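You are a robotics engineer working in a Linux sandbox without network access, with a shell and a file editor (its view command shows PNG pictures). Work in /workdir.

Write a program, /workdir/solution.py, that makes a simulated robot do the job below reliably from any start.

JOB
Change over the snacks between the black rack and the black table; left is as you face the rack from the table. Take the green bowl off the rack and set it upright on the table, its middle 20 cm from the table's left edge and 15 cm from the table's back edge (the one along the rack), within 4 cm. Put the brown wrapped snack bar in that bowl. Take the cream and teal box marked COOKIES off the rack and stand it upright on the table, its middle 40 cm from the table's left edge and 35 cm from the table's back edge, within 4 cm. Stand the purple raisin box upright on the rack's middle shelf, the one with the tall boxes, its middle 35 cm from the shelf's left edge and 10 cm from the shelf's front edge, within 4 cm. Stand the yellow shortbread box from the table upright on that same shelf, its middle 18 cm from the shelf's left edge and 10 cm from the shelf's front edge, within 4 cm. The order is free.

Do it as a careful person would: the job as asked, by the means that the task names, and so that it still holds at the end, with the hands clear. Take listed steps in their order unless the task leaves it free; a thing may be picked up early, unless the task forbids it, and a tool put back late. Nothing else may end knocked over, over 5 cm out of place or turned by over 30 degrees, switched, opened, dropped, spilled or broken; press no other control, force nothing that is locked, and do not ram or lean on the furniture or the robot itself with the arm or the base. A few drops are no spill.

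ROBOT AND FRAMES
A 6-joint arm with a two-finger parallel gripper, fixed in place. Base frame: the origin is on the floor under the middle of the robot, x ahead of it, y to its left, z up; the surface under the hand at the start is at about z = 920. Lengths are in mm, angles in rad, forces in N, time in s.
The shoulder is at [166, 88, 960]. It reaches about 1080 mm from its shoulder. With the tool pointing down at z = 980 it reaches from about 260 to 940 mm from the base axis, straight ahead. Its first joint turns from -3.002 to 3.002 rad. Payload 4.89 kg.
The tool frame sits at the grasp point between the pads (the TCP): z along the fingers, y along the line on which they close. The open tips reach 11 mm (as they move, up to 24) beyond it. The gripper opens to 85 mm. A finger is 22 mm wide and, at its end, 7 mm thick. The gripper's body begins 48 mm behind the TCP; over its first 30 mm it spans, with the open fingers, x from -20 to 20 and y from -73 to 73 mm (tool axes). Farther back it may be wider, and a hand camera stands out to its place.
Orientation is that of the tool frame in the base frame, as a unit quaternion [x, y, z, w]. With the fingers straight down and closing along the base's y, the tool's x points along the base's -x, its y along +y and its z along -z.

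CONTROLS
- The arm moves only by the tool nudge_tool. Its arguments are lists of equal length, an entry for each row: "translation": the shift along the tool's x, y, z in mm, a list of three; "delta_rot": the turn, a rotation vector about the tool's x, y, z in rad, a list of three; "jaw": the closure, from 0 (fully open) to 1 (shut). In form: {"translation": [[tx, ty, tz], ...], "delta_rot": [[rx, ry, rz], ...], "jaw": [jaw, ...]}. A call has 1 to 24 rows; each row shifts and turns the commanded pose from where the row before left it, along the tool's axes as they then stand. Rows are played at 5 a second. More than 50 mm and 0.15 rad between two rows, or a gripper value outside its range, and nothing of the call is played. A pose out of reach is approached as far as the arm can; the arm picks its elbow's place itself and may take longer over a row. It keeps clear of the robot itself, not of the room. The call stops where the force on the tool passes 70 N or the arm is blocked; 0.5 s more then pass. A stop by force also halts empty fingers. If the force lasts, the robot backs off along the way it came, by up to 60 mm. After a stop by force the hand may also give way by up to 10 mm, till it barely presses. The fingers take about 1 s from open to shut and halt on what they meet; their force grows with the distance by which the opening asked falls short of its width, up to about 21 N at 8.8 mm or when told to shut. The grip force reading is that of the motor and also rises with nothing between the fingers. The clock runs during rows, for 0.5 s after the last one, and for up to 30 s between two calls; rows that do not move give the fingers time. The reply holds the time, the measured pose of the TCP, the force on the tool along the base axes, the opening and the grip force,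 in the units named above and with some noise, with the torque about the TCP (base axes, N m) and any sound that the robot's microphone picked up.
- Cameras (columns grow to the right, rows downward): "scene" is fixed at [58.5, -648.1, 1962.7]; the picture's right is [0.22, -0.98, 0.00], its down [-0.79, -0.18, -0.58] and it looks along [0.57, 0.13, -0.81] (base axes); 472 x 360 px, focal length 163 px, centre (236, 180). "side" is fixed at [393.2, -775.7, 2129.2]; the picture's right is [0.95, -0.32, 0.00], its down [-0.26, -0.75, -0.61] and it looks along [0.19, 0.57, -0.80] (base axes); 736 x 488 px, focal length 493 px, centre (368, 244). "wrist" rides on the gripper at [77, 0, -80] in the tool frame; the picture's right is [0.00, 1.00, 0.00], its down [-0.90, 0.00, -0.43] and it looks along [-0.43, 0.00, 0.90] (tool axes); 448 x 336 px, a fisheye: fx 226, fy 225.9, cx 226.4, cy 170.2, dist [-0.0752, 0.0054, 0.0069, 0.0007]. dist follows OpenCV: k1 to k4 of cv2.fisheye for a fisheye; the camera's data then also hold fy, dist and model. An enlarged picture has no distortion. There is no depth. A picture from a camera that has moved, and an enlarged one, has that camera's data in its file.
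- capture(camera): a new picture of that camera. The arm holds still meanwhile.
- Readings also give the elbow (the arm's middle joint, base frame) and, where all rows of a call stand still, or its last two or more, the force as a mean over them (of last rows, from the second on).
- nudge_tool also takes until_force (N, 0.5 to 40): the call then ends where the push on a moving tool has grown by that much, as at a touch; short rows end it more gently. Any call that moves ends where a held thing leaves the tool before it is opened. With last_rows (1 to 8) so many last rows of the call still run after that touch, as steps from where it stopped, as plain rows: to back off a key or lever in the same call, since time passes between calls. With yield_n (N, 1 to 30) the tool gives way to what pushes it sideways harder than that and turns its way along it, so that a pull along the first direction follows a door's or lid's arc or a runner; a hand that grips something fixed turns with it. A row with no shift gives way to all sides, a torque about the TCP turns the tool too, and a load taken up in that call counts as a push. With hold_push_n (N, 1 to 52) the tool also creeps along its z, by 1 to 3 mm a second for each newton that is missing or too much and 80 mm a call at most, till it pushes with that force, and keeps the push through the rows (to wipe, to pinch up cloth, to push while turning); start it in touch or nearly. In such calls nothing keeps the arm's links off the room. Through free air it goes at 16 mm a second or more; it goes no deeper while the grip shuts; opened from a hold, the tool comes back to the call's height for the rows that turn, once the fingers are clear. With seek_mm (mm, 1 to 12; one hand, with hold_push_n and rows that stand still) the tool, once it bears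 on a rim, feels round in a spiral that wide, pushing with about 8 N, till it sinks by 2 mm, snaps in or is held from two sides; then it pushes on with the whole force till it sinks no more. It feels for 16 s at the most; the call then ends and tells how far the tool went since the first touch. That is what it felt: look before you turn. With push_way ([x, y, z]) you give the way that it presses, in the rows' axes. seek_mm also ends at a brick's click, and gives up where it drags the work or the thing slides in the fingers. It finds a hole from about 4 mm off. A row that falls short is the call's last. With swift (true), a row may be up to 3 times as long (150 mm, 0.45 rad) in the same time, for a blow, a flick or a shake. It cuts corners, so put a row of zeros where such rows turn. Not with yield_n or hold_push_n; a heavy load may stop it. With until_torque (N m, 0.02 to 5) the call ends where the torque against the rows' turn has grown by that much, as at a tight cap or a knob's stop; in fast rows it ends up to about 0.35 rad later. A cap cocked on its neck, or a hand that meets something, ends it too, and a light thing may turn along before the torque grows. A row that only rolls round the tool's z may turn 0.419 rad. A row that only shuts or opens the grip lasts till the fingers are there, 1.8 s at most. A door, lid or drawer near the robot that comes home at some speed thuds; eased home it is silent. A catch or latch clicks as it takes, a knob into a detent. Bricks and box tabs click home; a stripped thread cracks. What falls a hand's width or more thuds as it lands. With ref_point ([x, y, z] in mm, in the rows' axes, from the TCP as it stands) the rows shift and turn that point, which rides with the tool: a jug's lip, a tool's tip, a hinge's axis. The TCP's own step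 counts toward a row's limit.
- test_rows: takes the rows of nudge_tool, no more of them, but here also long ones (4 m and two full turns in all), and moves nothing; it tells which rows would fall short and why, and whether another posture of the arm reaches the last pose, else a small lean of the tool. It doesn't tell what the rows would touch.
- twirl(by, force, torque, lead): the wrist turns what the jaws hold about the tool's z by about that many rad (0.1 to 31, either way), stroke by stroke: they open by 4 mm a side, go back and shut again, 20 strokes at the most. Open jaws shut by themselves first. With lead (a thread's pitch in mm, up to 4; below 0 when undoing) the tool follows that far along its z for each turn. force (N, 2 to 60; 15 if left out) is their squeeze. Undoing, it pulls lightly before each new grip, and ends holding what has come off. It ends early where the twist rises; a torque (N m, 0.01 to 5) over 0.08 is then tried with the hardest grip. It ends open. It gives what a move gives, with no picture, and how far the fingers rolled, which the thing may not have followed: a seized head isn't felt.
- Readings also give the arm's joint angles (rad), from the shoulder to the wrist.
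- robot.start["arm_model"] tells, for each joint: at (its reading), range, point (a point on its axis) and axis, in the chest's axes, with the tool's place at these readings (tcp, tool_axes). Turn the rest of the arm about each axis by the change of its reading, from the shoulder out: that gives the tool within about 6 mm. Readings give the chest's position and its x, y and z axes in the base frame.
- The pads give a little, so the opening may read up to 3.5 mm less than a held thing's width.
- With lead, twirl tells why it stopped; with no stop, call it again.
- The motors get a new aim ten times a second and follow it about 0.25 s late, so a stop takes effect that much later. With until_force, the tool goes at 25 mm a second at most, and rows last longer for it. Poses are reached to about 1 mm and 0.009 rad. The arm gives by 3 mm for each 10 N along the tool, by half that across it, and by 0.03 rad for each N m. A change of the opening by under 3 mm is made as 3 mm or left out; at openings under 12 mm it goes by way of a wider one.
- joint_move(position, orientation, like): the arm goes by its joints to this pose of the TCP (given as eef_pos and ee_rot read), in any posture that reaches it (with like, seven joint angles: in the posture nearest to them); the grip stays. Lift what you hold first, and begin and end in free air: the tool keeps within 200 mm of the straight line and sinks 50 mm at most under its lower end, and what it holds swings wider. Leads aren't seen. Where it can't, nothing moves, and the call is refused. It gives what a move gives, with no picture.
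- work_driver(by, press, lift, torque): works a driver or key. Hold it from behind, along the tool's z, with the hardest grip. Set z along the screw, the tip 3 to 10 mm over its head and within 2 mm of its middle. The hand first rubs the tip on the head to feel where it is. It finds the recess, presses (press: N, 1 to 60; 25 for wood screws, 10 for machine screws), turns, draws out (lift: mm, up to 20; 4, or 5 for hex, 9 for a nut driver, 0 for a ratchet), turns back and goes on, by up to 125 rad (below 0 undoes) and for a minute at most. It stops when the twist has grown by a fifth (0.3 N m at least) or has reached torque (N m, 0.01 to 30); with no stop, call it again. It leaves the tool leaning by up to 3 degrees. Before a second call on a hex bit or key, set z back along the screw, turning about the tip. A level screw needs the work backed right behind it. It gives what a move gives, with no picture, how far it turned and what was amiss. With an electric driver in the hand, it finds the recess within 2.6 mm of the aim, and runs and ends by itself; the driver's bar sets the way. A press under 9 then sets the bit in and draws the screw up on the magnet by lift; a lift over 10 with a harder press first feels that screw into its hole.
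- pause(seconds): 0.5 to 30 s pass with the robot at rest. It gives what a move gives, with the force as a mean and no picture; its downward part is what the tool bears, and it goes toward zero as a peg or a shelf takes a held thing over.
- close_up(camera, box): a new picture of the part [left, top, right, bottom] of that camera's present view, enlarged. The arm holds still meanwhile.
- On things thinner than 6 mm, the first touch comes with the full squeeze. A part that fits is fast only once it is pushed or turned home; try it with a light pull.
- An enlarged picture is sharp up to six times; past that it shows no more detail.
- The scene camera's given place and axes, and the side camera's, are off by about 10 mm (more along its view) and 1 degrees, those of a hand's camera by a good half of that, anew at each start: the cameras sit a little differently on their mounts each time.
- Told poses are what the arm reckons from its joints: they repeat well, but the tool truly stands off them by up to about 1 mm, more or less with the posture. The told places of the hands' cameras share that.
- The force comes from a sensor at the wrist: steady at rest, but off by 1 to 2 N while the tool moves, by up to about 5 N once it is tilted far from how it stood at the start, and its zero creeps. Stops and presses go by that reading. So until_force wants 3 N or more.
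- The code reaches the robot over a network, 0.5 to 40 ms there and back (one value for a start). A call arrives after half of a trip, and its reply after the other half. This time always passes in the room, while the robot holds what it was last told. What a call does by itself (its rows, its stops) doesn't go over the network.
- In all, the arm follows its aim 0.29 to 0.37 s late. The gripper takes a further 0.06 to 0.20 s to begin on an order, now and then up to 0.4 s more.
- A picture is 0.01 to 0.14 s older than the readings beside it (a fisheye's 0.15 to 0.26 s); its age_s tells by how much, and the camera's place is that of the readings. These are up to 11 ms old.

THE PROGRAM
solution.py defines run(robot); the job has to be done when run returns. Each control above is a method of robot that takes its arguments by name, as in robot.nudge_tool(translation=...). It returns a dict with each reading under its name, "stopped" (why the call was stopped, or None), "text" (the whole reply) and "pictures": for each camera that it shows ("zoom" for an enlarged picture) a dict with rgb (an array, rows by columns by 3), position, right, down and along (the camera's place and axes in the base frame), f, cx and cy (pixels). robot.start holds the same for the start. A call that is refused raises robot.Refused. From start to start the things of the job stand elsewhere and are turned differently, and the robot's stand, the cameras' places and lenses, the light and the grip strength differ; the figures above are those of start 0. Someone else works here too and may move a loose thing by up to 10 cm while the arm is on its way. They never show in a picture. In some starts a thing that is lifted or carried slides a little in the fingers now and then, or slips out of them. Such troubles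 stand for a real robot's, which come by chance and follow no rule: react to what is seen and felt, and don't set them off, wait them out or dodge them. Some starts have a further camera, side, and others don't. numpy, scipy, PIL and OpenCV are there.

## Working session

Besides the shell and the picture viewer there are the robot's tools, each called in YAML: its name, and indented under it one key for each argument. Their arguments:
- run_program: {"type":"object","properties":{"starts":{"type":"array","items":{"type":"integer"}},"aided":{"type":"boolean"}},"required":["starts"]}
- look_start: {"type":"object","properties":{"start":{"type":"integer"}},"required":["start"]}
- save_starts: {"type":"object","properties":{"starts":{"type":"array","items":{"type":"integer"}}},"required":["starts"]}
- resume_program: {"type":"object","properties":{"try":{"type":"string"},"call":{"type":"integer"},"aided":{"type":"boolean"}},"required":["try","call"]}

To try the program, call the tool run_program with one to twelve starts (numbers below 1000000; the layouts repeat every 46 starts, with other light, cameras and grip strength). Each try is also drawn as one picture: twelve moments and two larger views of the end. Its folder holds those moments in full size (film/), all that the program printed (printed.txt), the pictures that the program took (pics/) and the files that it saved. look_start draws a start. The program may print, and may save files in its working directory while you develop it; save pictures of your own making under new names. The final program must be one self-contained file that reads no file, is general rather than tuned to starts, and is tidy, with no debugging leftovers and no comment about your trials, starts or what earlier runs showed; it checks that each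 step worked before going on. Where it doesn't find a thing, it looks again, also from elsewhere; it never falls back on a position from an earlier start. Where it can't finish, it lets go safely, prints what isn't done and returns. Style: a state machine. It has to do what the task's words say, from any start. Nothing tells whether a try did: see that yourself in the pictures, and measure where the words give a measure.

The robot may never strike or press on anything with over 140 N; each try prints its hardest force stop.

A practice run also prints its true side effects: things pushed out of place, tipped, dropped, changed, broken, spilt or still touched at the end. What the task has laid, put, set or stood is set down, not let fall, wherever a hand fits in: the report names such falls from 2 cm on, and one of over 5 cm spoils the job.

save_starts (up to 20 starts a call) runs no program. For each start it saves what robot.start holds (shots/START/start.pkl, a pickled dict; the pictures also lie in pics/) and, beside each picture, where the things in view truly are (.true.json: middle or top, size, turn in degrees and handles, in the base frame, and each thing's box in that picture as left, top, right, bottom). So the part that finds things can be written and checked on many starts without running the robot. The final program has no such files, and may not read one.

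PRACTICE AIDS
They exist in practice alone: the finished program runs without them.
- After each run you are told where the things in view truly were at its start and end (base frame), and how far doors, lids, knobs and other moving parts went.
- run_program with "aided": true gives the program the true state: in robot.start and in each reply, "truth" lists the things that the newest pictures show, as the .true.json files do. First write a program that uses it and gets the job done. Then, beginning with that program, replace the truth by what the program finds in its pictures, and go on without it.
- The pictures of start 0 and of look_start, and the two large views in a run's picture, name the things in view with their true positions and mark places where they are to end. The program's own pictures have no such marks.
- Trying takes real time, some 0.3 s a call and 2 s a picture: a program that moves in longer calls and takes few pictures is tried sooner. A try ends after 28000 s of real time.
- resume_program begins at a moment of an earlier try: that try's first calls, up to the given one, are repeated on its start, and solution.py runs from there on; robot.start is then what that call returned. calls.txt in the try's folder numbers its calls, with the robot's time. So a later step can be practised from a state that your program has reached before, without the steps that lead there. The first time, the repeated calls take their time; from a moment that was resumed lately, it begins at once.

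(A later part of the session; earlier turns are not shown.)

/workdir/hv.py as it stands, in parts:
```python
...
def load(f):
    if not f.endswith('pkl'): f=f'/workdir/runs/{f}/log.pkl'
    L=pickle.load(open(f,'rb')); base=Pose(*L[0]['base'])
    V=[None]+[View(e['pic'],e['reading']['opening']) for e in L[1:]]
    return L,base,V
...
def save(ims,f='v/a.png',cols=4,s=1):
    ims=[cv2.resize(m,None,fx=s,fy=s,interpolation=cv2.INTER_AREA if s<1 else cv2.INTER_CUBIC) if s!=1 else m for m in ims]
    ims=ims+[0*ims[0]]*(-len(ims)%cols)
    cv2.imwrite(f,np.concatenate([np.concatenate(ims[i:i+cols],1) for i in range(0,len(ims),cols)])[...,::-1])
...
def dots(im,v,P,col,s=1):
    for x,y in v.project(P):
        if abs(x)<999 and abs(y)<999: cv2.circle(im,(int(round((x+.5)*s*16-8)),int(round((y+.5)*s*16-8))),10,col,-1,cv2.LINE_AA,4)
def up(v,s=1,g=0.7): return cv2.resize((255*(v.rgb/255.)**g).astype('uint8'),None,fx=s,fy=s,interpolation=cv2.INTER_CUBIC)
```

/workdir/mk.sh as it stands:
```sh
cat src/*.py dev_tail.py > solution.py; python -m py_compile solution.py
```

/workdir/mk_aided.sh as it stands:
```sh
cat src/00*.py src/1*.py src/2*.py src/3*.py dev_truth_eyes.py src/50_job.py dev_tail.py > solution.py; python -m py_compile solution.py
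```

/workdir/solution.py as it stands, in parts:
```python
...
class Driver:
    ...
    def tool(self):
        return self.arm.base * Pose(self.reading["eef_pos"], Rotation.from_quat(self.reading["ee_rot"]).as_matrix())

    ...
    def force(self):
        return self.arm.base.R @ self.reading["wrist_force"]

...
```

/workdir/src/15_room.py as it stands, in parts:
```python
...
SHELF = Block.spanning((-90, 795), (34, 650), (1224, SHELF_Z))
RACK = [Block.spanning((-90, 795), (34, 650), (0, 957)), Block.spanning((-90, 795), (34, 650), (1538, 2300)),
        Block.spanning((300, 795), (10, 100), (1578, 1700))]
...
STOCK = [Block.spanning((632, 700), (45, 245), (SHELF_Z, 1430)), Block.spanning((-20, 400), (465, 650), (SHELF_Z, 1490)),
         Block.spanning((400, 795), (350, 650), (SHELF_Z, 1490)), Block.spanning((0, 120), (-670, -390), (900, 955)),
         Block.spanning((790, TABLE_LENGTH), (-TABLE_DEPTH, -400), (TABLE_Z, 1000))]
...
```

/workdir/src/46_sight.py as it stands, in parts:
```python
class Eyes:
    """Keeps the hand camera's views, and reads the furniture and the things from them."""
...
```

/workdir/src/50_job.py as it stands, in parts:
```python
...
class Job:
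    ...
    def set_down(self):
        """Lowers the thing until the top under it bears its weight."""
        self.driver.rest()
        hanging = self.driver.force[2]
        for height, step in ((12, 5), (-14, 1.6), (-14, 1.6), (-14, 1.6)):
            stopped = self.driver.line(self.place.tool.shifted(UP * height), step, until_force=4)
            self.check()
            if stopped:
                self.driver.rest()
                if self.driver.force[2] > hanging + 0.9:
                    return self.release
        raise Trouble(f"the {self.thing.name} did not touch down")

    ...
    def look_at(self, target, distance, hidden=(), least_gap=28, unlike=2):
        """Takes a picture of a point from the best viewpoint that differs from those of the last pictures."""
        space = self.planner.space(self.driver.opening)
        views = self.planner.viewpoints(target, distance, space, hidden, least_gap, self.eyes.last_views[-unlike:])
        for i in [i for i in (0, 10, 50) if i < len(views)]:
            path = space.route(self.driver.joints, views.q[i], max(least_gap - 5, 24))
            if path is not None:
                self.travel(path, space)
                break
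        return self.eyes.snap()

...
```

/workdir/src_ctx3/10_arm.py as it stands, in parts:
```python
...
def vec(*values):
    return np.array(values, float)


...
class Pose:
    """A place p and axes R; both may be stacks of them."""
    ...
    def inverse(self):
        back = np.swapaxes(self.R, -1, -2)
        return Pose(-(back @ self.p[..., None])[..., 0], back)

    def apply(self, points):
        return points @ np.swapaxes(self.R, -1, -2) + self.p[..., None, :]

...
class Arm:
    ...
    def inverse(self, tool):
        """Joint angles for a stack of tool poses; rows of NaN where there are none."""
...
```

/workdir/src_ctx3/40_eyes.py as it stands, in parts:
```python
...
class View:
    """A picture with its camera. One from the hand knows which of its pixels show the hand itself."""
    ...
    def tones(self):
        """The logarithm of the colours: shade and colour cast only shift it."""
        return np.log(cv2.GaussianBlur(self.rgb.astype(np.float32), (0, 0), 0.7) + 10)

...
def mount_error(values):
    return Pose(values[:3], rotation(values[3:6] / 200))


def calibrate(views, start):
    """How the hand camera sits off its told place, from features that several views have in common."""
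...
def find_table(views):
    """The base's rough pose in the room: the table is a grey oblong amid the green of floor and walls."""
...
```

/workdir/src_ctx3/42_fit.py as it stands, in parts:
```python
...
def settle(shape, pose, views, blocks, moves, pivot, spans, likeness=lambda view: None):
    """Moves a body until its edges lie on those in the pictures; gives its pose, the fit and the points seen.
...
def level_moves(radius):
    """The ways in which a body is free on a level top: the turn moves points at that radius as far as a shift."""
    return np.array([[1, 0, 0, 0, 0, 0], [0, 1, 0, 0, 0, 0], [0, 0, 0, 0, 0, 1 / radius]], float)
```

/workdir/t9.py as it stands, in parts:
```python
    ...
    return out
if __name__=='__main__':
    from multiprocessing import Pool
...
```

View /workdir/runs/025_start3/film.png

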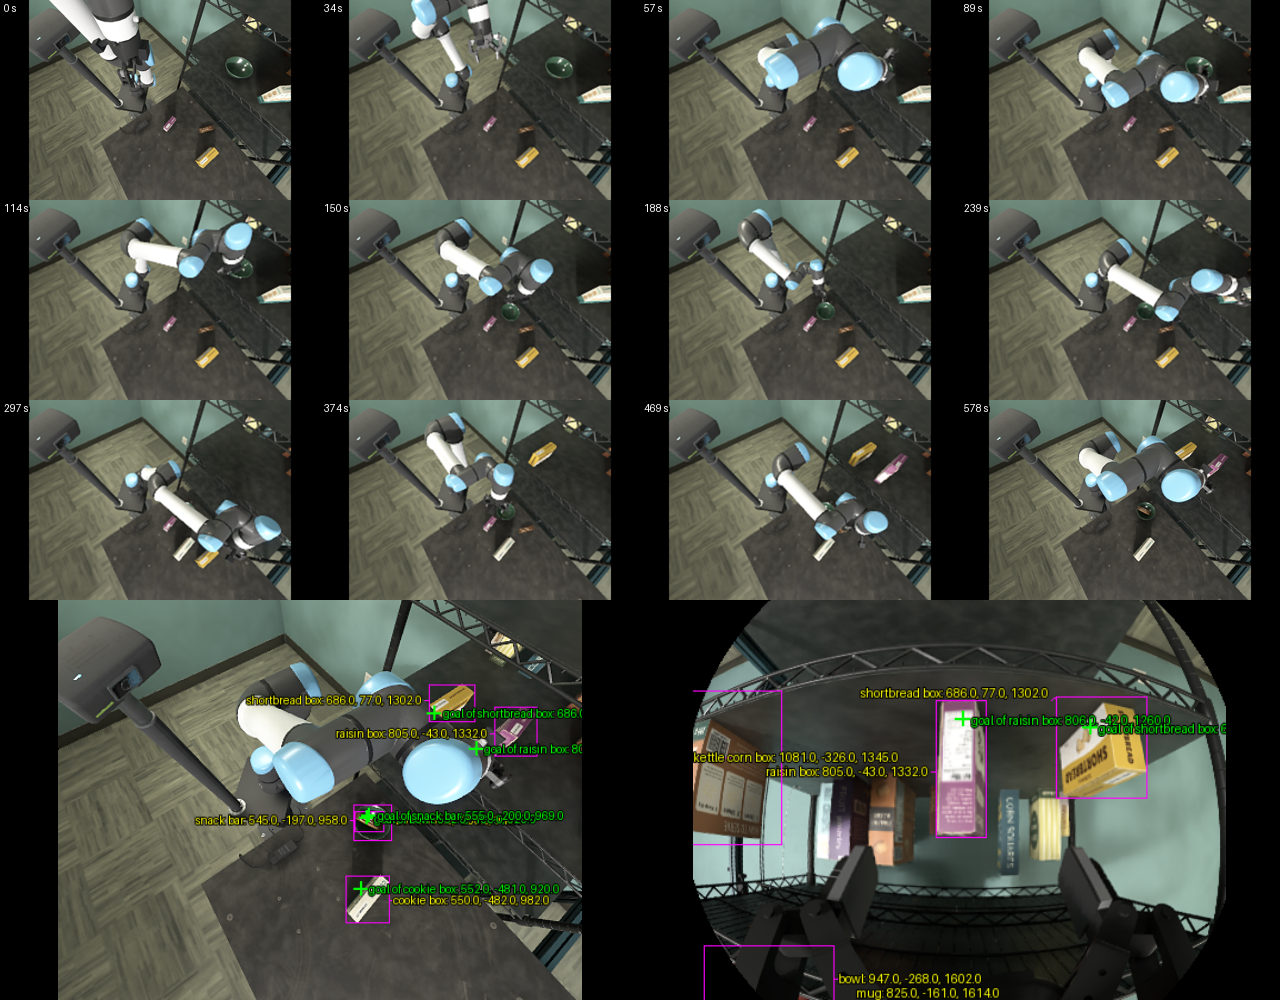

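```bash
cd /workdir && python - <<'EOF'
def sub(f,a,b):
    s=open(f).read(); assert s.count(a)==1,(f,a,s.count(a)); open(f,'w').write(s.replace(a,b))
f='src/50_job.py'
sub(f,'''        """Lowers the thing until the top under it bears its weight."""''','''        """Lowers the thing until it touches; a touch that comes early has to show in the weight, too."""''')
sub(f,'''                if self.driver.force[2] > hanging + 0.9:''','''                if self.driver.tool.p[2] < self.place.tool.p[2] + 7 or self.driver.force[2] > hanging + 0.6:''')
EOF
sh mk.sh
```

```text
(no output)
```

run_program:
  starts: [93,96,101,110,113,119,127,128,129,131,135,137]
  aided: true

```text
start 93: the program ran to its end; ended at 591 s after 255 calls; force stops 0; side effects: none; picture: runs/026_start93/film.png
truly, at the start (base frame, mm): bowl middle [769.0, -549.0, 1290.0], turned -2.0 degrees; black table top [85.0, -967.0, 920.0], turned -90.0 degrees; cookie box middle [696.0, -708.0, 1327.0], turned 31.0 degrees; raisin box middle [214.0, -473.0, 987.0], turned -57.0 degrees; rack's box shelf top [849.0, -583.0, 1265.0], turned -90.0 degrees; shortbread box middle [318.0, -779.0, 957.0], turned -4.0 degrees; snack bar middle [377.0, -660.0, 931.0], turned -56.0 degrees
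truly, at the end (base frame, mm): bowl middle [350.0, -430.0, 945.0], turned 108.0 degrees; cookie box middle [146.0, -631.0, 982.0], turned -180.0 degrees; raisin box middle [637.0, -498.0, 1332.0], turned -160.0 degrees; rack's box shelf top [849.0, -583.0, 1265.0], turned -90.0 degrees; shortbread box middle [639.0, -328.0, 1302.0], turned 0.0 degrees; snack bar middle [345.0, -421.0, 958.0], turned -60.0 degrees; mug middle [569.0, -598.0, 1614.0], turned -143.0 degrees; bowl middle [580.0, -759.0, 1602.0], turned -90.0 degrees; kettle corn box middle [634.0, -895.0, 1345.0], turned -4.0 degrees
truly, parts that move: pastry box flap turns from 0 (shut) to 170 (open) degrees: -0 at the start, -0 to -0 on the way, -0 at the end
All done.
t 591 real 607 pics 48 room [0.6 0.8 0. ]

start 96: the program ran to its end; ended at 671 s after 280 calls; force stops 0; side effects: none; picture: runs/026_start96/film.png
truly, at the start (base frame, mm): bowl middle [643.0, -546.0, 1290.0], turned 139.0 degrees; black table top [-14.0, -1017.0, 920.0], turned -90.0 degrees; cookie box middle [576.0, -779.0, 1327.0], turned 38.0 degrees; raisin box middle [53.0, -528.0, 987.0], turned -22.0 degrees; rack's box shelf top [749.0, -633.0, 1265.0], turned -90.0 degrees; shortbread box middle [127.0, -827.0, 957.0], turned 15.0 degrees; snack bar middle [377.0, -762.0, 931.0], turned -78.0 degrees
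truly, at the end (base frame, mm): bowl middle [252.0, -480.0, 945.0], turned -130.0 degrees; black table top [-14.0, -1017.0, 920.0], turned -90.0 degrees; cookie box middle [56.0, -679.0, 982.0], turned 179.0 degrees; raisin box middle [543.0, -550.0, 1332.0], turned 179.0 degrees; rack's box shelf top [749.0, -633.0, 1265.0], turned -90.0 degrees; shortbread box middle [540.0, -379.0, 1302.0], turned 1.0 degrees; snack bar middle [266.0, -480.0, 957.0], turned 180.0 degrees; mug middle [469.0, -648.0, 1614.0], turned -143.0 degrees; bowl middle [480.0, -809.0, 1602.0], turned -90.0 degrees; kettle corn box middle [534.0, -945.0, 1345.0], turned -4.0 degrees
truly, parts that move: pastry box flap turns from 0 (shut) to 170 (open) degrees: -0 at the start, -0 to -0 on the way, -0 at the end
  follow 26 shortbread box [50. 81.  0.] err [-65.8  66.7   0.5]
The shortbread box is not where it was.
All done.
t 671 real 663 pics 53 room [-0.9 -2.2  0. ]

start 101: the program ran to its end; ended at 514 s after 226 calls; force stops 0; side effects: none; picture: runs/026_start101/film.png
truly, at the start (base frame, mm): bowl middle [709.0, -116.0, 1290.0], turned -55.0 degrees; black table top [674.0, -835.0, 920.0], turned -45.0 degrees; cookie box middle [901.0, -267.0, 1327.0], turned 102.0 degrees; raisin box middle [314.0, -474.0, 987.0], turned -9.0 degrees; rack's box shelf top [942.0, -24.0, 1265.0], turned -45.0 degrees; shortbread box middle [622.0, -626.0, 957.0], turned -131.0 degrees; snack bar middle [728.0, -425.0, 931.0], turned -62.0 degrees
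truly, at the end (base frame, mm): bowl middle [484.0, -266.0, 945.0], turned 55.0 degrees; black table top [674.0, -835.0, 920.0], turned -45.0 degrees; cookie box middle [478.0, -553.0, 982.0], turned 44.0 degrees; raisin box middle [739.0, -110.0, 1332.0], turned -146.0 degrees; rack's box shelf top [942.0, -24.0, 1265.0], turned -45.0 degrees; shortbread box middle [615.0, 10.0, 1302.0], turned 45.0 degrees; snack bar middle [475.0, -262.0, 958.0], turned 165.0 degrees; mug middle [754.0, -232.0, 1614.0], turned -98.0 degrees; bowl middle [876.0, -339.0, 1602.0], turned -45.0 degrees; kettle corn box middle [1010.0, -397.0, 1345.0], turned 41.0 degrees
truly, parts that move: pastry box flap turns from 0 (shut) to 170 (open) degrees: -0 at the start, -0 to -0 on the way, -0 at the end
  tune 5 fit 0.64 [ 0.8 -4.5  1.1]
  PLAY carry None [ 456.1 -217.8 1232.9] aim [ 400. -287. 1063.]
carry: the arm fell short
All done.
t 514 real 524 pics 45 room [ 0.2 -1.8  0. ]

start 110: the program ran to its end; ended at 674 s after 299 calls; force stops 0; side effects: none; picture: runs/026_start110/film.png
truly, at the start (base frame, mm): bowl middle [872.0, -15.0, 1290.0], turned -1.0 degrees; black table top [815.0, -694.0, 920.0], turned -45.0 degrees; cookie box middle [1032.0, -141.0, 1327.0], turned 105.0 degrees; raisin box middle [524.0, -312.0, 987.0], turned 53.0 degrees; rack's box shelf top [1083.0, 118.0, 1265.0], turned -45.0 degrees; shortbread box middle [759.0, -475.0, 957.0], turned -130.0 degrees; snack bar middle [787.0, -281.0, 931.0], turned 38.0 degrees
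truly, at the end (base frame, mm): bowl middle [620.0, -124.0, 945.0], turned 111.0 degrees; cookie box middle [619.0, -410.0, 982.0], turned 34.0 degrees; raisin box middle [874.0, 28.0, 1332.0], turned -175.0 degrees; rack's box shelf top [1083.0, 118.0, 1265.0], turned -45.0 degrees; shortbread box middle [756.0, 150.0, 1302.0], turned -135.0 degrees; snack bar middle [612.0, -122.0, 959.0], turned -15.0 degrees; mug middle [896.0, -91.0, 1614.0], turned -98.0 degrees; bowl middle [1018.0, -197.0, 1602.0], turned -45.0 degrees; kettle corn box middle [1152.0, -255.0, 1345.0], turned 41.0 degrees
truly, parts that move: pastry box flap turns from 0 (shut) to 170 (open) degrees: -0 at the start, -0 to -0 on the way, -0 at the end
  PLAY lift stopped in row 8: the held thing left the tool; the commande [ 544.2 -297.6 1028. ] aim [ 544.1 -297.7 1028.8]
lift: the shortbread box has left the fingers
  PLAY lift stopped in row 8: the held thing left the tool; the commande [ 265.4 -374.2 1081.9] aim [ 265.2 -374.6 1082.5]
lift: the raisin box has left the fingers
All done.
t 674 real 667 pics 58 room [0.9 0.3 0.2]

start 113: the program ran to its end; ended at 546 s after 246 calls; force stops 0; side effects: none; picture: runs/026_start113/film.png
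truly, at the start (base frame, mm): bowl middle [774.0, -11.0, 1290.0], turned -137.0 degrees; black table top [744.0, -765.0, 920.0], turned -45.0 degrees; cookie box middle [960.0, -185.0, 1327.0], turned 71.0 degrees; raisin box middle [392.0, -368.0, 987.0], turned -14.0 degrees; rack's box shelf top [1012.0, 47.0, 1265.0], turned -45.0 degrees; shortbread box middle [711.0, -541.0, 957.0], turned 20.0 degrees; snack bar middle [678.0, -286.0, 931.0], turned 103.0 degrees
truly, at the end (base frame, mm): bowl middle [559.0, -194.0, 945.0], turned -42.0 degrees; black table top [744.0, -765.0, 920.0], turned -45.0 degrees; cookie box middle [554.0, -477.0, 982.0], turned -135.0 degrees; raisin box middle [808.0, -40.0, 1332.0], turned -135.0 degrees; rack's box shelf top [1012.0, 47.0, 1265.0], turned -45.0 degrees; shortbread box middle [685.0, 76.0, 1302.0], turned 45.0 degrees; snack bar middle [551.0, -196.0, 959.0], turned 15.0 degrees; mug middle [825.0, -161.0, 1614.0], turned -98.0 degrees; bowl middle [947.0, -268.0, 1602.0], turned -45.0 degrees
  down raisin box dz 10
All done.
t 546 real 571 pics 48 room [-1.3 -2.   0.1]

start 119: the program ran to its end; ended at 599 s after 269 calls; force stops 0; side effects: none; picture: runs/026_start119/film.png
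truly, at the start (base frame, mm): bowl middle [930.0, 161.0, 1290.0], turned -142.0 degrees; black table top [744.0, -623.0, 920.0], turned -45.0 degrees; cookie box middle [979.0, -36.0, 1327.0], turned 101.0 degrees; raisin box middle [439.0, -193.0, 987.0], turned -17.0 degrees; rack's box shelf top [1012.0, 189.0, 1265.0], turned -45.0 degrees; shortbread box middle [710.0, -403.0, 957.0], turned 62.0 degrees; snack bar middle [687.0, -209.0, 931.0], turned -118.0 degrees
truly, at the end (base frame, mm): bowl middle [553.0, -49.0, 945.0], turned -35.0 degrees; black table top [744.0, -623.0, 920.0], turned -45.0 degrees; cookie box middle [556.0, -333.0, 982.0], turned -155.0 degrees; raisin box middle [804.0, 105.0, 1332.0], turned -125.0 degrees; rack's box shelf top [1012.0, 189.0, 1265.0], turned -45.0 degrees; shortbread box middle [683.0, 225.0, 1302.0], turned -135.0 degrees; snack bar middle [544.0, -48.0, 959.0], turned 180.0 degrees; mug middle [825.0, -20.0, 1614.0], turned -98.0 degrees; bowl middle [947.0, -126.0, 1602.0], turned -45.0 degrees; kettle corn box middle [1081.0, -184.0, 1345.0], turned 41.0 degrees
truly, parts that move: pastry box flap turns from 0 (shut) to 170 (open) degrees: -0 at the start, -0 to -0 on the way, -0 at the end; left table drawer slides from 0 (shut) to 330 (open) mm: 0 at the start, 0 to 0 on the way, 0 at the end
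  PLAY carry stopped in row 14: the held thing left the tool; the command [ 431.8  116.1 1341.1] aim [ 422.3  114.6 1340. ]
carry: the cookie box has left the fingers
set_down: the cookie box did not touch down
  down cookie box dz 36
All done.
t 599 real 653 pics 52 room [ 3.5 -1.5 -0.1]

start 127: the program ran to its end; ended at 548 s after 231 calls; force stops 0; side effects: none; picture: runs/026_start127/film.png
truly, at the start (base frame, mm): bowl middle [612.0, -553.0, 1290.0], turned 26.0 degrees; black table top [-15.0, -1067.0, 920.0], turned -90.0 degrees; cookie box middle [575.0, -809.0, 1327.0], turned 5.0 degrees; raisin box middle [71.0, -576.0, 987.0], turned -98.0 degrees; rack's box shelf top [749.0, -683.0, 1265.0], turned -90.0 degrees; shortbread box middle [150.0, -870.0, 957.0], turned 0.0 degrees; snack bar middle [258.0, -875.0, 931.0], turned -92.0 degrees
truly, at the end (base frame, mm): bowl middle [251.0, -529.0, 945.0], turned 104.0 degrees; black table top [-15.0, -1067.0, 920.0], turned -90.0 degrees; cookie box middle [51.0, -727.0, 982.0], turned 0.0 degrees; raisin box middle [540.0, -599.0, 1332.0], turned -40.0 degrees; rack's box shelf top [749.0, -683.0, 1265.0], turned -90.0 degrees; shortbread box middle [541.0, -428.0, 1302.0], turned 0.0 degrees; snack bar middle [249.0, -520.0, 959.0], turned -75.0 degrees; mug middle [469.0, -698.0, 1614.0], turned -143.0 degrees
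truly, parts that move: pastry box flap turns from 0 (shut) to 170 (open) degrees: -0 at the start, -0 to -0 on the way, -0 at the end
All done.
t 548 real 563 pics 45 room [1.8 1.2 0.2]

start 128: the program ran to its end; ended at 582 s after 262 calls; force stops 0; side effects: none; picture: runs/026_start128/film.png
truly, at the start (base frame, mm): bowl middle [568.0, 657.0, 1290.0], turned 128.0 degrees; black table top [1067.0, 85.0, 920.0], turned 0.0 degrees; cookie box middle [813.0, 629.0, 1327.0], turned 128.0 degrees; raisin box middle [557.0, 180.0, 987.0], turned 82.0 degrees; rack's box shelf top [683.0, 849.0, 1265.0], turned 0.0 degrees; shortbread box middle [869.0, 196.0, 957.0], turned -92.0 degrees; snack bar middle [917.0, 416.0, 931.0], turned 132.0 degrees; camera power brick middle [415.0, -5.0, 935.0], turned 0.0 degrees; camera low-voltage lead middle [358.0, 87.0, 913.0]
truly, at the end (base frame, mm): bowl middle [525.0, 348.0, 945.0], turned -108.0 degrees; black table top [1067.0, 85.0, 920.0], turned 0.0 degrees; cookie box middle [728.0, 149.0, 982.0], turned 110.0 degrees; raisin box middle [597.0, 635.0, 1332.0], turned 91.0 degrees; rack's box shelf top [683.0, 849.0, 1265.0], turned 0.0 degrees; shortbread box middle [426.0, 638.0, 1302.0], turned -90.0 degrees; snack bar middle [518.0, 346.0, 959.0], turned 30.0 degrees; mug middle [698.0, 569.0, 1614.0], turned -53.0 degrees; bowl middle [859.0, 580.0, 1602.0], turned 0.0 degrees
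truly, parts that move: pastry box flap turns from 0 (shut) to 170 (open) degrees: -0 at the start, -0 to -0 on the way, -0 at the end; left table drawer slides from 0 (shut) to 330 (open) mm: 0 at the start, 0 to 0 on the way, 0 at the end
  PLAY take stopped in row 3: the held thing left the tool; the commande [ 512.2   84.4 1309.1] aim [ 512.7   84.8 1308.7]
  PLAY carry stopped in row 11: the held thing left the tool; the command [ 432.1   84.6 1331.4] aim [ 275.    66.4 1319.6]
carry: the cookie box has left the fingers
  search 20 cookie box 2 merit 1.80 [ 460.  170. 1327.] yaw 73 tilt 0 err [-7.3 -0.1 -1.1]
  down cookie box dz 15
  down shortbread box dz 16
  grip snack bar 15.2 33.6
All done.
t 582 real 568 pics 50 room [ 1.7  0.8 -0.3]

start 129: the program ran to its end; ended at 596 s after 266 calls; force stops 0; side effects: none; picture: runs/026_start129/film.png
truly, at the start (base frame, mm): bowl middle [783.0, 89.0, 1290.0], turned 140.0 degrees; black table top [744.0, -623.0, 920.0], turned -45.0 degrees; cookie box middle [982.0, -29.0, 1327.0], turned 111.0 degrees; raisin box middle [500.0, -186.0, 987.0], turned -70.0 degrees; rack's box shelf top [1012.0, 189.0, 1265.0], turned -45.0 degrees; shortbread box middle [759.0, -330.0, 957.0], turned 133.0 degrees; snack bar middle [716.0, -41.0, 931.0], turned -39.0 degrees
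truly, at the end (base frame, mm): bowl middle [546.0, -56.0, 945.0], turned -94.0 degrees; black table top [744.0, -623.0, 920.0], turned -45.0 degrees; cookie box middle [554.0, -328.0, 982.0], turned -105.0 degrees; raisin box middle [802.0, 100.0, 1332.0], turned 5.0 degrees; rack's box shelf top [1012.0, 189.0, 1265.0], turned -45.0 degrees; shortbread box middle [672.0, 211.0, 1302.0], turned -135.0 degrees; snack bar middle [543.0, -49.0, 959.0], turned -75.0 degrees; mug middle [825.0, -20.0, 1614.0], turned -98.0 degrees; bowl middle [947.0, -126.0, 1602.0], turned -45.0 degrees
truly, parts that move: pastry box flap turns from 0 (shut) to 170 (open) degrees: -0 at the start, -0 to -0 on the way, -0 at the end; left table drawer slides from 0 (shut) to 330 (open) mm: 0 at the start, 0 to 0 on the way, 0 at the end
  follow 13 green bowl [37. 84.  0.] err [50.2 81.1  0. ]
The green bowl is not where it was.
  PLAY take stopped in row 1: the held thing left the tool; the commande [ 434.7  193.5 1370.8] aim [ 434.9  193.5 1370.7]
  PLAY carry stopped in row 9: the held thing left the tool; the commande [ 409.4 -126.8 1168.5] aim [ 212.7   -8.1 1367.2]
carry: the shortbread box has left the fingers
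All done.
t 596 real 653 pics 55 room [ 1.2  0.8 -0.2]

start 131: the program ran to its end; ended at 608 s after 266 calls; force stops 0; side effects: none; picture: runs/026_start131/film.png
truly, at the start (base frame, mm): bowl middle [799.0, 6.0, 1290.0], turned -130.0 degrees; black table top [780.0, -729.0, 920.0], turned -45.0 degrees; cookie box middle [981.0, -164.0, 1327.0], turned -106.0 degrees; raisin box middle [525.0, -303.0, 987.0], turned -125.0 degrees; rack's box shelf top [1048.0, 82.0, 1265.0], turned -45.0 degrees; shortbread box middle [757.0, -474.0, 957.0], turned 45.0 degrees; snack bar middle [755.0, -305.0, 931.0], turned -168.0 degrees
truly, at the end (base frame, mm): bowl middle [587.0, -165.0, 945.0], turned -39.0 degrees; black table top [780.0, -729.0, 920.0], turned -45.0 degrees; cookie box middle [586.0, -445.0, 982.0], turned 44.0 degrees; raisin box middle [841.0, -7.0, 1332.0], turned -125.0 degrees; rack's box shelf top [1048.0, 82.0, 1265.0], turned -45.0 degrees; shortbread box middle [722.0, 114.0, 1302.0], turned 45.0 degrees; snack bar middle [579.0, -163.0, 959.0], turned 164.0 degrees; mug middle [860.0, -126.0, 1614.0], turned -98.0 degrees; bowl middle [982.0, -233.0, 1602.0], turned -45.0 degrees
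truly, parts that move: pastry box flap turns from 0 (shut) to 170 (open) degrees: -0 at the start, -0 to -0 on the way, -0 at the end; left table drawer slides from 0 (shut) to 330 (open) mm: 0 at the start, 0 to 0 on the way, 0 at the end
  follow 13 green bowl [-9. 80.  0.] err [84.3 -1.6  0. ]
The green bowl is not where it was.
All done.
t 608 real 634 pics 53 room [-0.3  0.9  0.2]

start 135: the program ran to its end; ended at 556 s after 244 calls; force stops 0; side effects: none; picture: runs/026_start135/film.png
truly, at the start (base frame, mm): bowl middle [861.0, 55.0, 1290.0], turned -38.0 degrees; black table top [709.0, -729.0, 920.0], turned -45.0 degrees; cookie box middle [932.0, -118.0, 1327.0], turned -94.0 degrees; raisin box middle [441.0, -327.0, 987.0], turned 84.0 degrees; shortbread box middle [686.0, -473.0, 957.0], turned 45.0 degrees; snack bar middle [718.0, -334.0, 931.0], turned 132.0 degrees
truly, at the end (base frame, mm): bowl middle [521.0, -159.0, 945.0], turned 61.0 degrees; black table top [709.0, -729.0, 920.0], turned -45.0 degrees; cookie box middle [516.0, -445.0, 982.0], turned 45.0 degrees; raisin box middle [766.0, -6.0, 1332.0], turned -165.0 degrees; rack's box shelf top [977.0, 83.0, 1265.0], turned -45.0 degrees; shortbread box middle [647.0, 114.0, 1302.0], turned 45.0 degrees; snack bar middle [513.0, -158.0, 959.0], turned 0.0 degrees; mug middle [790.0, -126.0, 1614.0], turned -98.0 degrees; bowl middle [912.0, -232.0, 1602.0], turned -45.0 degrees
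truly, parts that move: pastry box flap turns from 0 (shut) to 170 (open) degrees: -0 at the start, -0 to -0 on the way, -0 at the end; left table drawer slides from 0 (shut) to 330 (open) mm: 0 at the start, 0 to 0 on the way, 0 at the end
All done.
t 556 real 563 pics 48 room [ 1.   0.9 -0.2]

start 137: the program ran to its end; ended at 568 s after 259 calls; force stops 0; side effects: none; picture: runs/026_start137/film.png
truly, at the start (base frame, mm): bowl middle [755.0, -594.0, 1290.0], turned 170.0 degrees; black table top [86.0, -1067.0, 920.0], turned -90.0 degrees; cookie box middle [606.0, -810.0, 1327.0], turned -26.0 degrees; raisin box middle [135.0, -584.0, 987.0], turned 13.0 degrees; rack's box shelf top [849.0, -683.0, 1265.0], turned -90.0 degrees; shortbread box middle [250.0, -870.0, 957.0], turned 0.0 degrees; snack bar middle [424.0, -740.0, 931.0], turned 179.0 degrees
truly, at the end (base frame, mm): bowl middle [389.0, -530.0, 945.0], turned -102.0 degrees; black table top [86.0, -1067.0, 920.0], turned -90.0 degrees; cookie box middle [187.0, -730.0, 982.0], turned 10.0 degrees; raisin box middle [672.0, -600.0, 1332.0], turned 140.0 degrees; rack's box shelf top [849.0, -683.0, 1265.0], turned -90.0 degrees; shortbread box middle [675.0, -433.0, 1302.0], turned 0.0 degrees; snack bar middle [383.0, -521.0, 958.0], turned 120.0 degrees; mug middle [569.0, -698.0, 1614.0], turned -143.0 degrees; bowl middle [580.0, -859.0, 1602.0], turned -90.0 degrees; kettle corn box middle [634.0, -995.0, 1345.0], turned -4.0 degrees
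  tune 5 fit 0.57 [10.1  8.7  0.8]
find_room: the table is not to be made out
  tune 9 fit 0.68 [  4.1 -40.    2.3]
  tune 12 fit 0.65 [ -1.5 -32.    1. ]
  tune 15 fit 0.68 [ -0.9 -34.6   0.1]
  tune 16 fit 0.70 [ -0.9 -34.6   0.1]
take: the hand met something on its way to the green bowl
  PLAY recover stopped in row 1: the arm was blocked (hand on something out [ 248.4  124.4 1339.5] aim [ 247.   124.  1340.6]
  PLAY lift stopped in row 6: the arm was blocked (hand on something out [ 240.8  136.4 1321.6] aim [ 232.6  130.2 1339.1]
lift: stopped in row 6: the arm was blocked (hand on something outside); the commanded pose is now the measured one
  PLAY lift stopped in row 5: the arm was blocked; the commanded pose is [ 236.   121.5 1321.1] aim [ 223.7  118.1 1353.6]
lift: stopped in row 5: the arm was blocked; the commanded pose is now the measured one
  PLAY lift stopped in row 6: the arm was blocked (hand on something out [ 228.1  111.6 1349.8] aim [ 227.8  112.8 1353.1]
lift: stopped in row 6: the arm was blocked (hand on something outside); the commanded pose is now the measured one
  PLAY carry None [ 104.8  133.1 1351.4] aim [  99.  139. 1352.]
All done.
t 568 real 553 pics 52 room [ -0.9 -34.6   0.1]
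```

```bash
cd /workdir; ls runs/026_start137 runs/026_start137/film | head -40; cat > v1.py <<'EOF'
from hv import *
def load2(f):
    L=pickle.load(open(f'/workdir/runs/{f}/log.pkl','rb')); V=[View(L[0]['start']['pictures']['wrist'],85)]+[View(e['pic'],e['reading']['opening']) for e in L[1:]]
    p,R,m=L[0]['final']; mine=Pose(p,R)
    for v in V: v.camera=mine*v.told*mount_error(m)
    return L,V,mine,m,L[0]['base'] and Pose(*L[0]['base'])
if __name__=='__main__':
    L,V,mine,m,base=load2(sys.argv[1]); ims=[]; print(m)
    for i in eval(sys.argv[2]):
        v=V[i]; im=up(v,1,0.6); P=Eyes.TABLE_TOP.points
        dots(im,v,P,(255,0,0))
        if base is not None: dots(im,v,(mine*base.inverse()).apply(P),(0,255,0))
        cv2.putText(im,str(i),(5,20),0,.6,(255,255,0),1); ims.append(im)
    save(ims,cols=4,s=0.9)
EOF
python v1.py 026_start137 '[0,1,2,3,4,6,7,8,9,10,11,12]'
```

```text
runs/026_start137:
calls.txt
film
film.png
log.pkl
notes.txt
pics
printed.txt
solution.py

runs/026_start137/film:
00_0s.png
01_30s.png
02_59s.png
03_83s.png
04_113s.png
05_149s.png
06_186s.png
07_239s.png
08_300s.png
09_377s.png
10_471s.png
11_568s.png
[ 3.1  0.8 -6.9  0.3 -1.   1.1]
```

View /workdir/v/a.png

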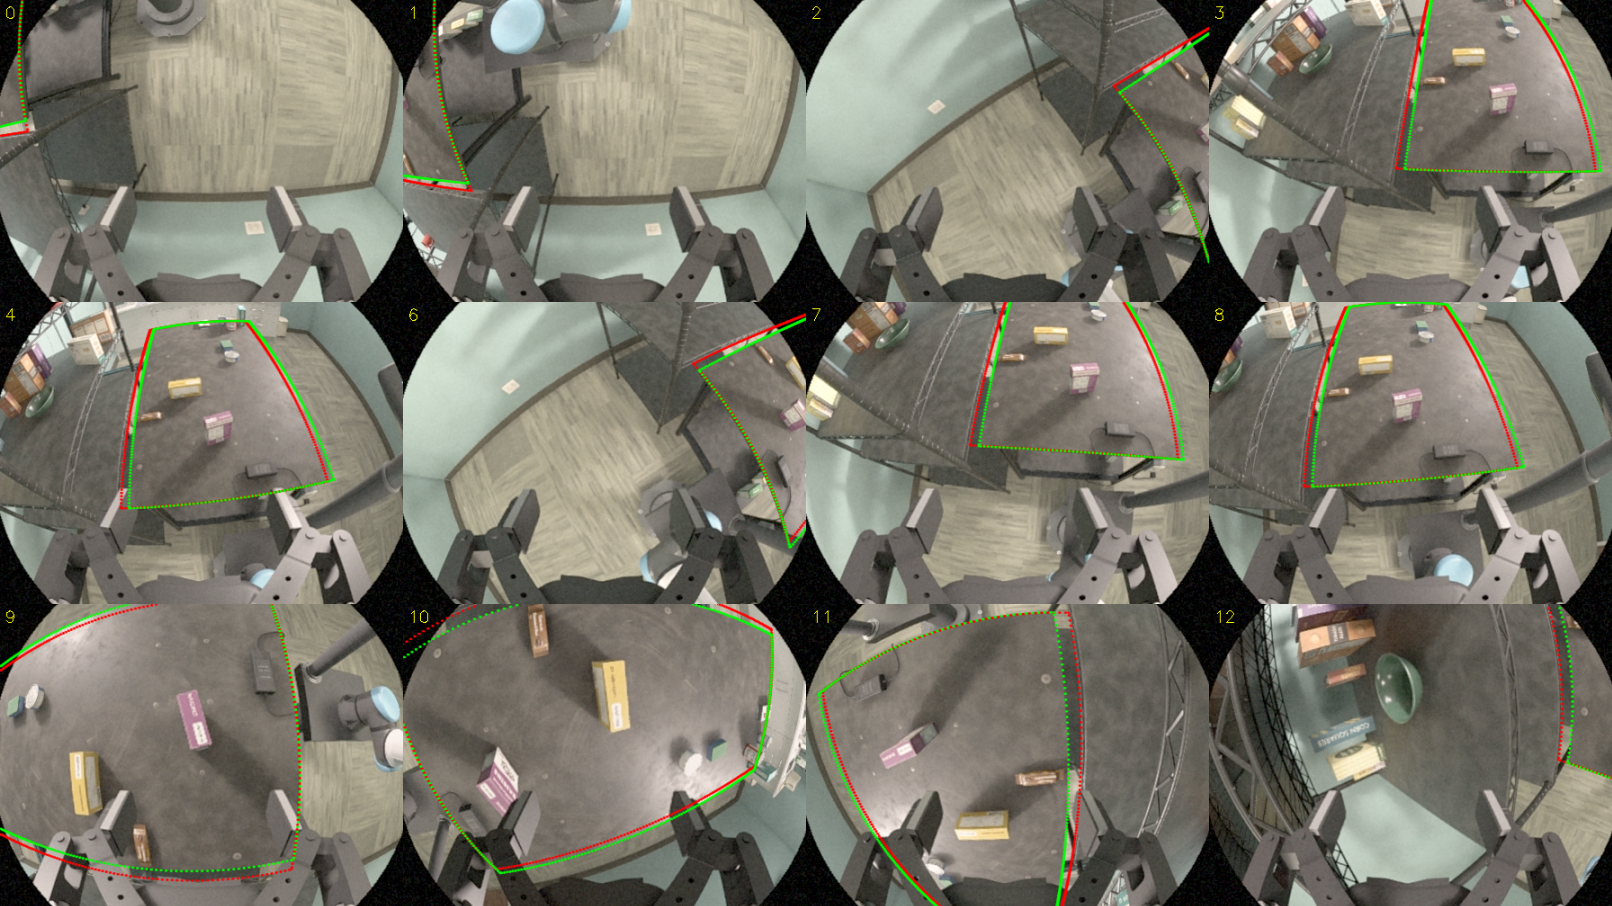

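```bash
cd /workdir && cat > r4.py <<'EOF'
from v1 import *
np.set_printoptions(precision=2)
B=[SHELF]+RACK[1:]+STOCK[3:]
def grey(v):
    g=cv2.GaussianBlur(v.tones@vec(-0.35,1,-0.65),(0,0),1); g-=np.percentile(g[v.free>0],12); return (1-np.clip(g/0.1,0,1)).astype(np.float32)
for f in sorted(glob.glob('runs/026_*'))[::1]:
    L,V,mine,m,base=load2(f[5:]); 
    for v in V: v.camera=base*v.told*mount_error(m)
    o=''
    for n,like in ((5,lambda v:None),(12,lambda v:None),(5,grey),(12,grey)):
        r=[settle(Eyes.TABLE_TOP,Pose([0,dy,0]),V[:n],B,level_moves(700),vec(300,-400,920),(6,3),like) for dy in (0,35,-20)]
        o+=' | '+' '.join('%.2f'%x[1] for x in r)+' (%.0f %.0f)'%tuple(r[0][0].apply(vec(300,-150,0)[None])[0][:2]-[300,-150])
    print(f[-8:],o)
EOF
python r4.py
```

```text
start101  | 0.84 0.72 0.70 (-1 0) | 0.84 0.68 0.65 (0 0) | 1.00 0.75 0.84 (0 0) | 1.04 0.68 0.82 (0 0)
start110  | 0.83 0.67 0.72 (-2 0) | 0.84 0.67 0.67 (-2 0) | 1.02 0.69 0.89 (-2 0) | 1.06 0.66 0.85 (-2 0)
start113  | 0.82 0.67 0.67 (0 0) | 0.82 0.68 0.61 (0 0) | 1.01 0.66 0.84 (0 0) | 1.05 0.64 0.78 (2 0)
start119  | 0.77 0.61 0.64 (-3 0) | 0.78 0.61 0.60 (-3 0) | 0.96 0.62 0.79 (-2 0) | 1.00 0.61 0.76 (-2 0)
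start127  | 0.81 0.70 0.69 (0 0) | 0.82 0.67 0.68 (0 0) | 0.98 0.69 0.84 (0 0) | 1.03 0.65 0.86 (0 0)
start128  | 0.80 0.62 0.66 (0 0) | 0.80 0.60 0.61 (0 0) | 0.97 0.66 0.80 (0 0) | 1.02 0.61 0.77 (0 0)
start129  | 0.79 0.62 0.70 (-0 0) | 0.80 0.63 0.67 (-0 0) | 0.99 0.62 0.88 (0 0) | 1.03 0.62 0.87 (0 0)
start131  | 0.84 0.74 0.73 (0 0) | 0.84 0.72 0.66 (0 0) | 0.99 0.77 0.88 (0 0) | 1.02 0.72 0.83 (0 0)
start135  | 0.80 0.68 0.66 (0 0) | 0.82 0.68 0.62 (0 0) | 0.96 0.70 0.80 (0 0) | 1.01 0.68 0.78 (0 0)
start137  | 0.82 0.70 0.73 (-4 0) | 0.81 0.69 0.71 (0 0) | 0.97 0.70 0.88 (0 0) | 0.99 0.70 0.87 (0 0)
_start93  | 0.83 0.69 0.71 (0 0) | 0.83 0.68 0.66 (0 0) | 1.02 0.67 0.86 (0 0) | 1.05 0.66 0.85 (0 0)
_start96  | 0.80 0.67 0.64 (0 4) | 0.79 0.63 0.63 (0 3) | 0.95 0.65 0.76 (0 4) | 0.97 0.62 0.77 (0 3)
```

```bash
cd /workdir && cat > r5.py <<'EOF'
from v1 import *
np.set_printoptions(precision=1)
B=[SHELF]+RACK[1:]+STOCK[3:]
G={}
def grey(v):
    if v not in G:
        g=cv2.GaussianBlur(v.tones@vec(-0.35,1,-0.65),(0,0),1); g-=np.percentile(g[v.free>0],12); G[v]=(1-np.clip(g/0.1,0,1)).astype(np.float32)
    return G[v]
def E(b,base):
    e=b*base.inverse(); return vec(*(e.apply(vec(300,-150,0)[None])[0]-[300,-150,0])[:2],np.degrees(e.yaw))
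def job(f):
    L,V,mine,m,base=load2(f[5:]); V=V[:5]; G.clear()
    for v in V: v.camera=v.told
    b=find_table([View(L[0]['start']['pictures']['scene'])]+V); o='rough %s'%E(b,base)
    m5=calibrate(V,np.zeros(6)); o+=' dm %s'%(m5-m)
    for mm in (m5,np.zeros(6)):
        for v in V: v.camera=b*v.told*mount_error(mm)
        for like in (lambda v:None,grey):
            e,fit,_=settle(Eyes.TABLE_TOP,Pose(np.zeros(3)),V,B,level_moves(700),vec(300,-400,920),(60,20,7,3),like)
            o+=' | %s %.2f'%(E(e.inverse()*b,base),fit)
    return f[-8:]+' '+o
if __name__=='__main__':
    from multiprocessing import Pool
    print('\n'.join(Pool(2).map(job,sorted(glob.glob('runs/02[56]_*')))))
EOF
python r5.py
```

```text
5_start0 rough [-4.1  6.2 -1. ] dm [-6.7 -5.3 -1.1 -1.2  1.7  0.5] | [ 2.3  2.9 -0.2] 0.76 | [-0.1  2.9  0.1] 0.94 | [ 2.4 -7.1 -0.2] 0.71 | [ 2.4 -3.7 -0.2] 0.87
5_start3 rough [1.4 2.6 1. ] dm [ 1.9 -0.1  0.8  0.  -0.3  0.2] | [1.6 2.6 0.2] 0.82 | [0.5 2.6 0.2] 1.03 | [1.4 2.6 1. ] 0.80 | [1.4 2.6 1. ] 0.99
start101 rough [ 3.1 11.6  1. ] dm [-22.4  -6.6  19.1  -0.8   3.7   1. ] | [ 0.8 -4.5  1.1] 0.64 | [-0.1  0.6  1.1] 0.78 | [3.4 1.6 0.2] 0.79 | [3.4 1.6 0.2] 0.97
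start110 rough [-0.4  7.   1. ] dm [-0.7  0.1 -0.1  0.1  0.2  0.2] | [0.9 0.3 0.2] 0.83 | [-0.1  0.4  0.2] 1.02 | [ 2.1 10.3  0.5] 0.75 | [ 2.1 10.3  0.5] 0.93
start113 rough [10.1  4.6 -1. ] dm [ 1.7  1.2 -0.8  0.2 -0.2 -0.1] | [-1.3 -2.   0.1] 0.81 | [-1.3 -2.   0.1] 1.02 | [ 1.1 -2.  -0.5] 0.79 | [ 1.1 -2.  -0.5] 0.98
start119 rough [ 7.4 10.8 -1. ] dm [ 0.7  0.7  1.2  0.2 -0.2 -0. ] | [ 3.5 -1.5 -0.1] 0.78 | [ 1.9 -1.5  0. ] 0.96 | [ 0.6 -2.5 -0.2] 0.69 | [-1.6 -2.6 -0.5] 0.87
start127 rough [-6.2  3.5  0. ] dm [ 1.2 -0.8 -0.2 -0.1 -0.1  0. ] | [1.8 1.2 0.2] 0.82 | [0.5 3.5 0. ] 0.98 | [ 8.3 -3.1  0.3] 0.78 | [ 6.  -3.1  0.3] 0.92
start128 rough [5.8 7.5 0. ] dm [-0.8 -4.3 -3.9 -0.6  0.3 -0.1] | [ 3.7  0.8 -0.3] 0.79 | [ 3.7  0.8 -0.3] 0.97 | [12.6 -9.3 -0.8] 0.66 | [12.6 -9.3 -0.8] 0.78
start129 rough [ 7.4 10.8 -1. ] dm [ 1.3  0.1 -4.1  0.  -0.1  0.1] | [ 3.9  0.8 -0.2] 0.78 | [ 3.9  0.8 -0.2] 0.98 | [2.6 4.2 0.1] 0.78 | [0.3 4.2 0.1] 0.98
start131 rough [-11.5  17.5   1. ] dm [ 0.9  0.5 -7.8  0.1  0.1  0.1] | [-0.3  0.9  0.2] 0.81 | [-1.3  0.9  0.2] 0.95 | [16.1 17.2 -0.6] 0.65 | [16.1 17.2 -0.6] 0.76
start135 rough [ 7.9 -5.8 -1. ] dm [ 1.5 -0.3  0.8 -0.   0.   0.3] | [ 1.   0.9 -0.2] 0.80 | [-0.2  0.9  0.1] 0.97 | [-3.2 -9.1 -0.7] 0.74 | [-4.4 -9.2 -0.5] 0.89
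start137 rough [-6.2  8.5  0. ] dm [ -5.2  32.6 100.1   4.6   0.8   0.6] | [10.1  8.7  0.8] 0.57 | [10.1  8.7  0.8] 0.61 | [ 3.8 -1.5  0. ] 0.81 | [3.8 1.8 0. ] 0.95
_start93 rough [1.8 7.5 0. ] dm [-1.5 -2.8 -2.3 -0.5  0.5  0. ] | [0.6 0.8 0. ] 0.83 | [0.6 0.8 0.3] 1.00 | [ 5.1 -2.5  0. ] 0.74 | [-1.5 -2.5  0. ] 0.91
_start96 rough [15.8  4.5  0. ] dm [-1.  -0.6 -3.5 -0.2  0.4  0.1] | [-0.9 -2.2  0. ] 0.78 | [-0.9 -2.2  0. ] 0.94 | [3.4 1.2 0.5] 0.78 | [3.4 1.2 0.5] 0.93
```

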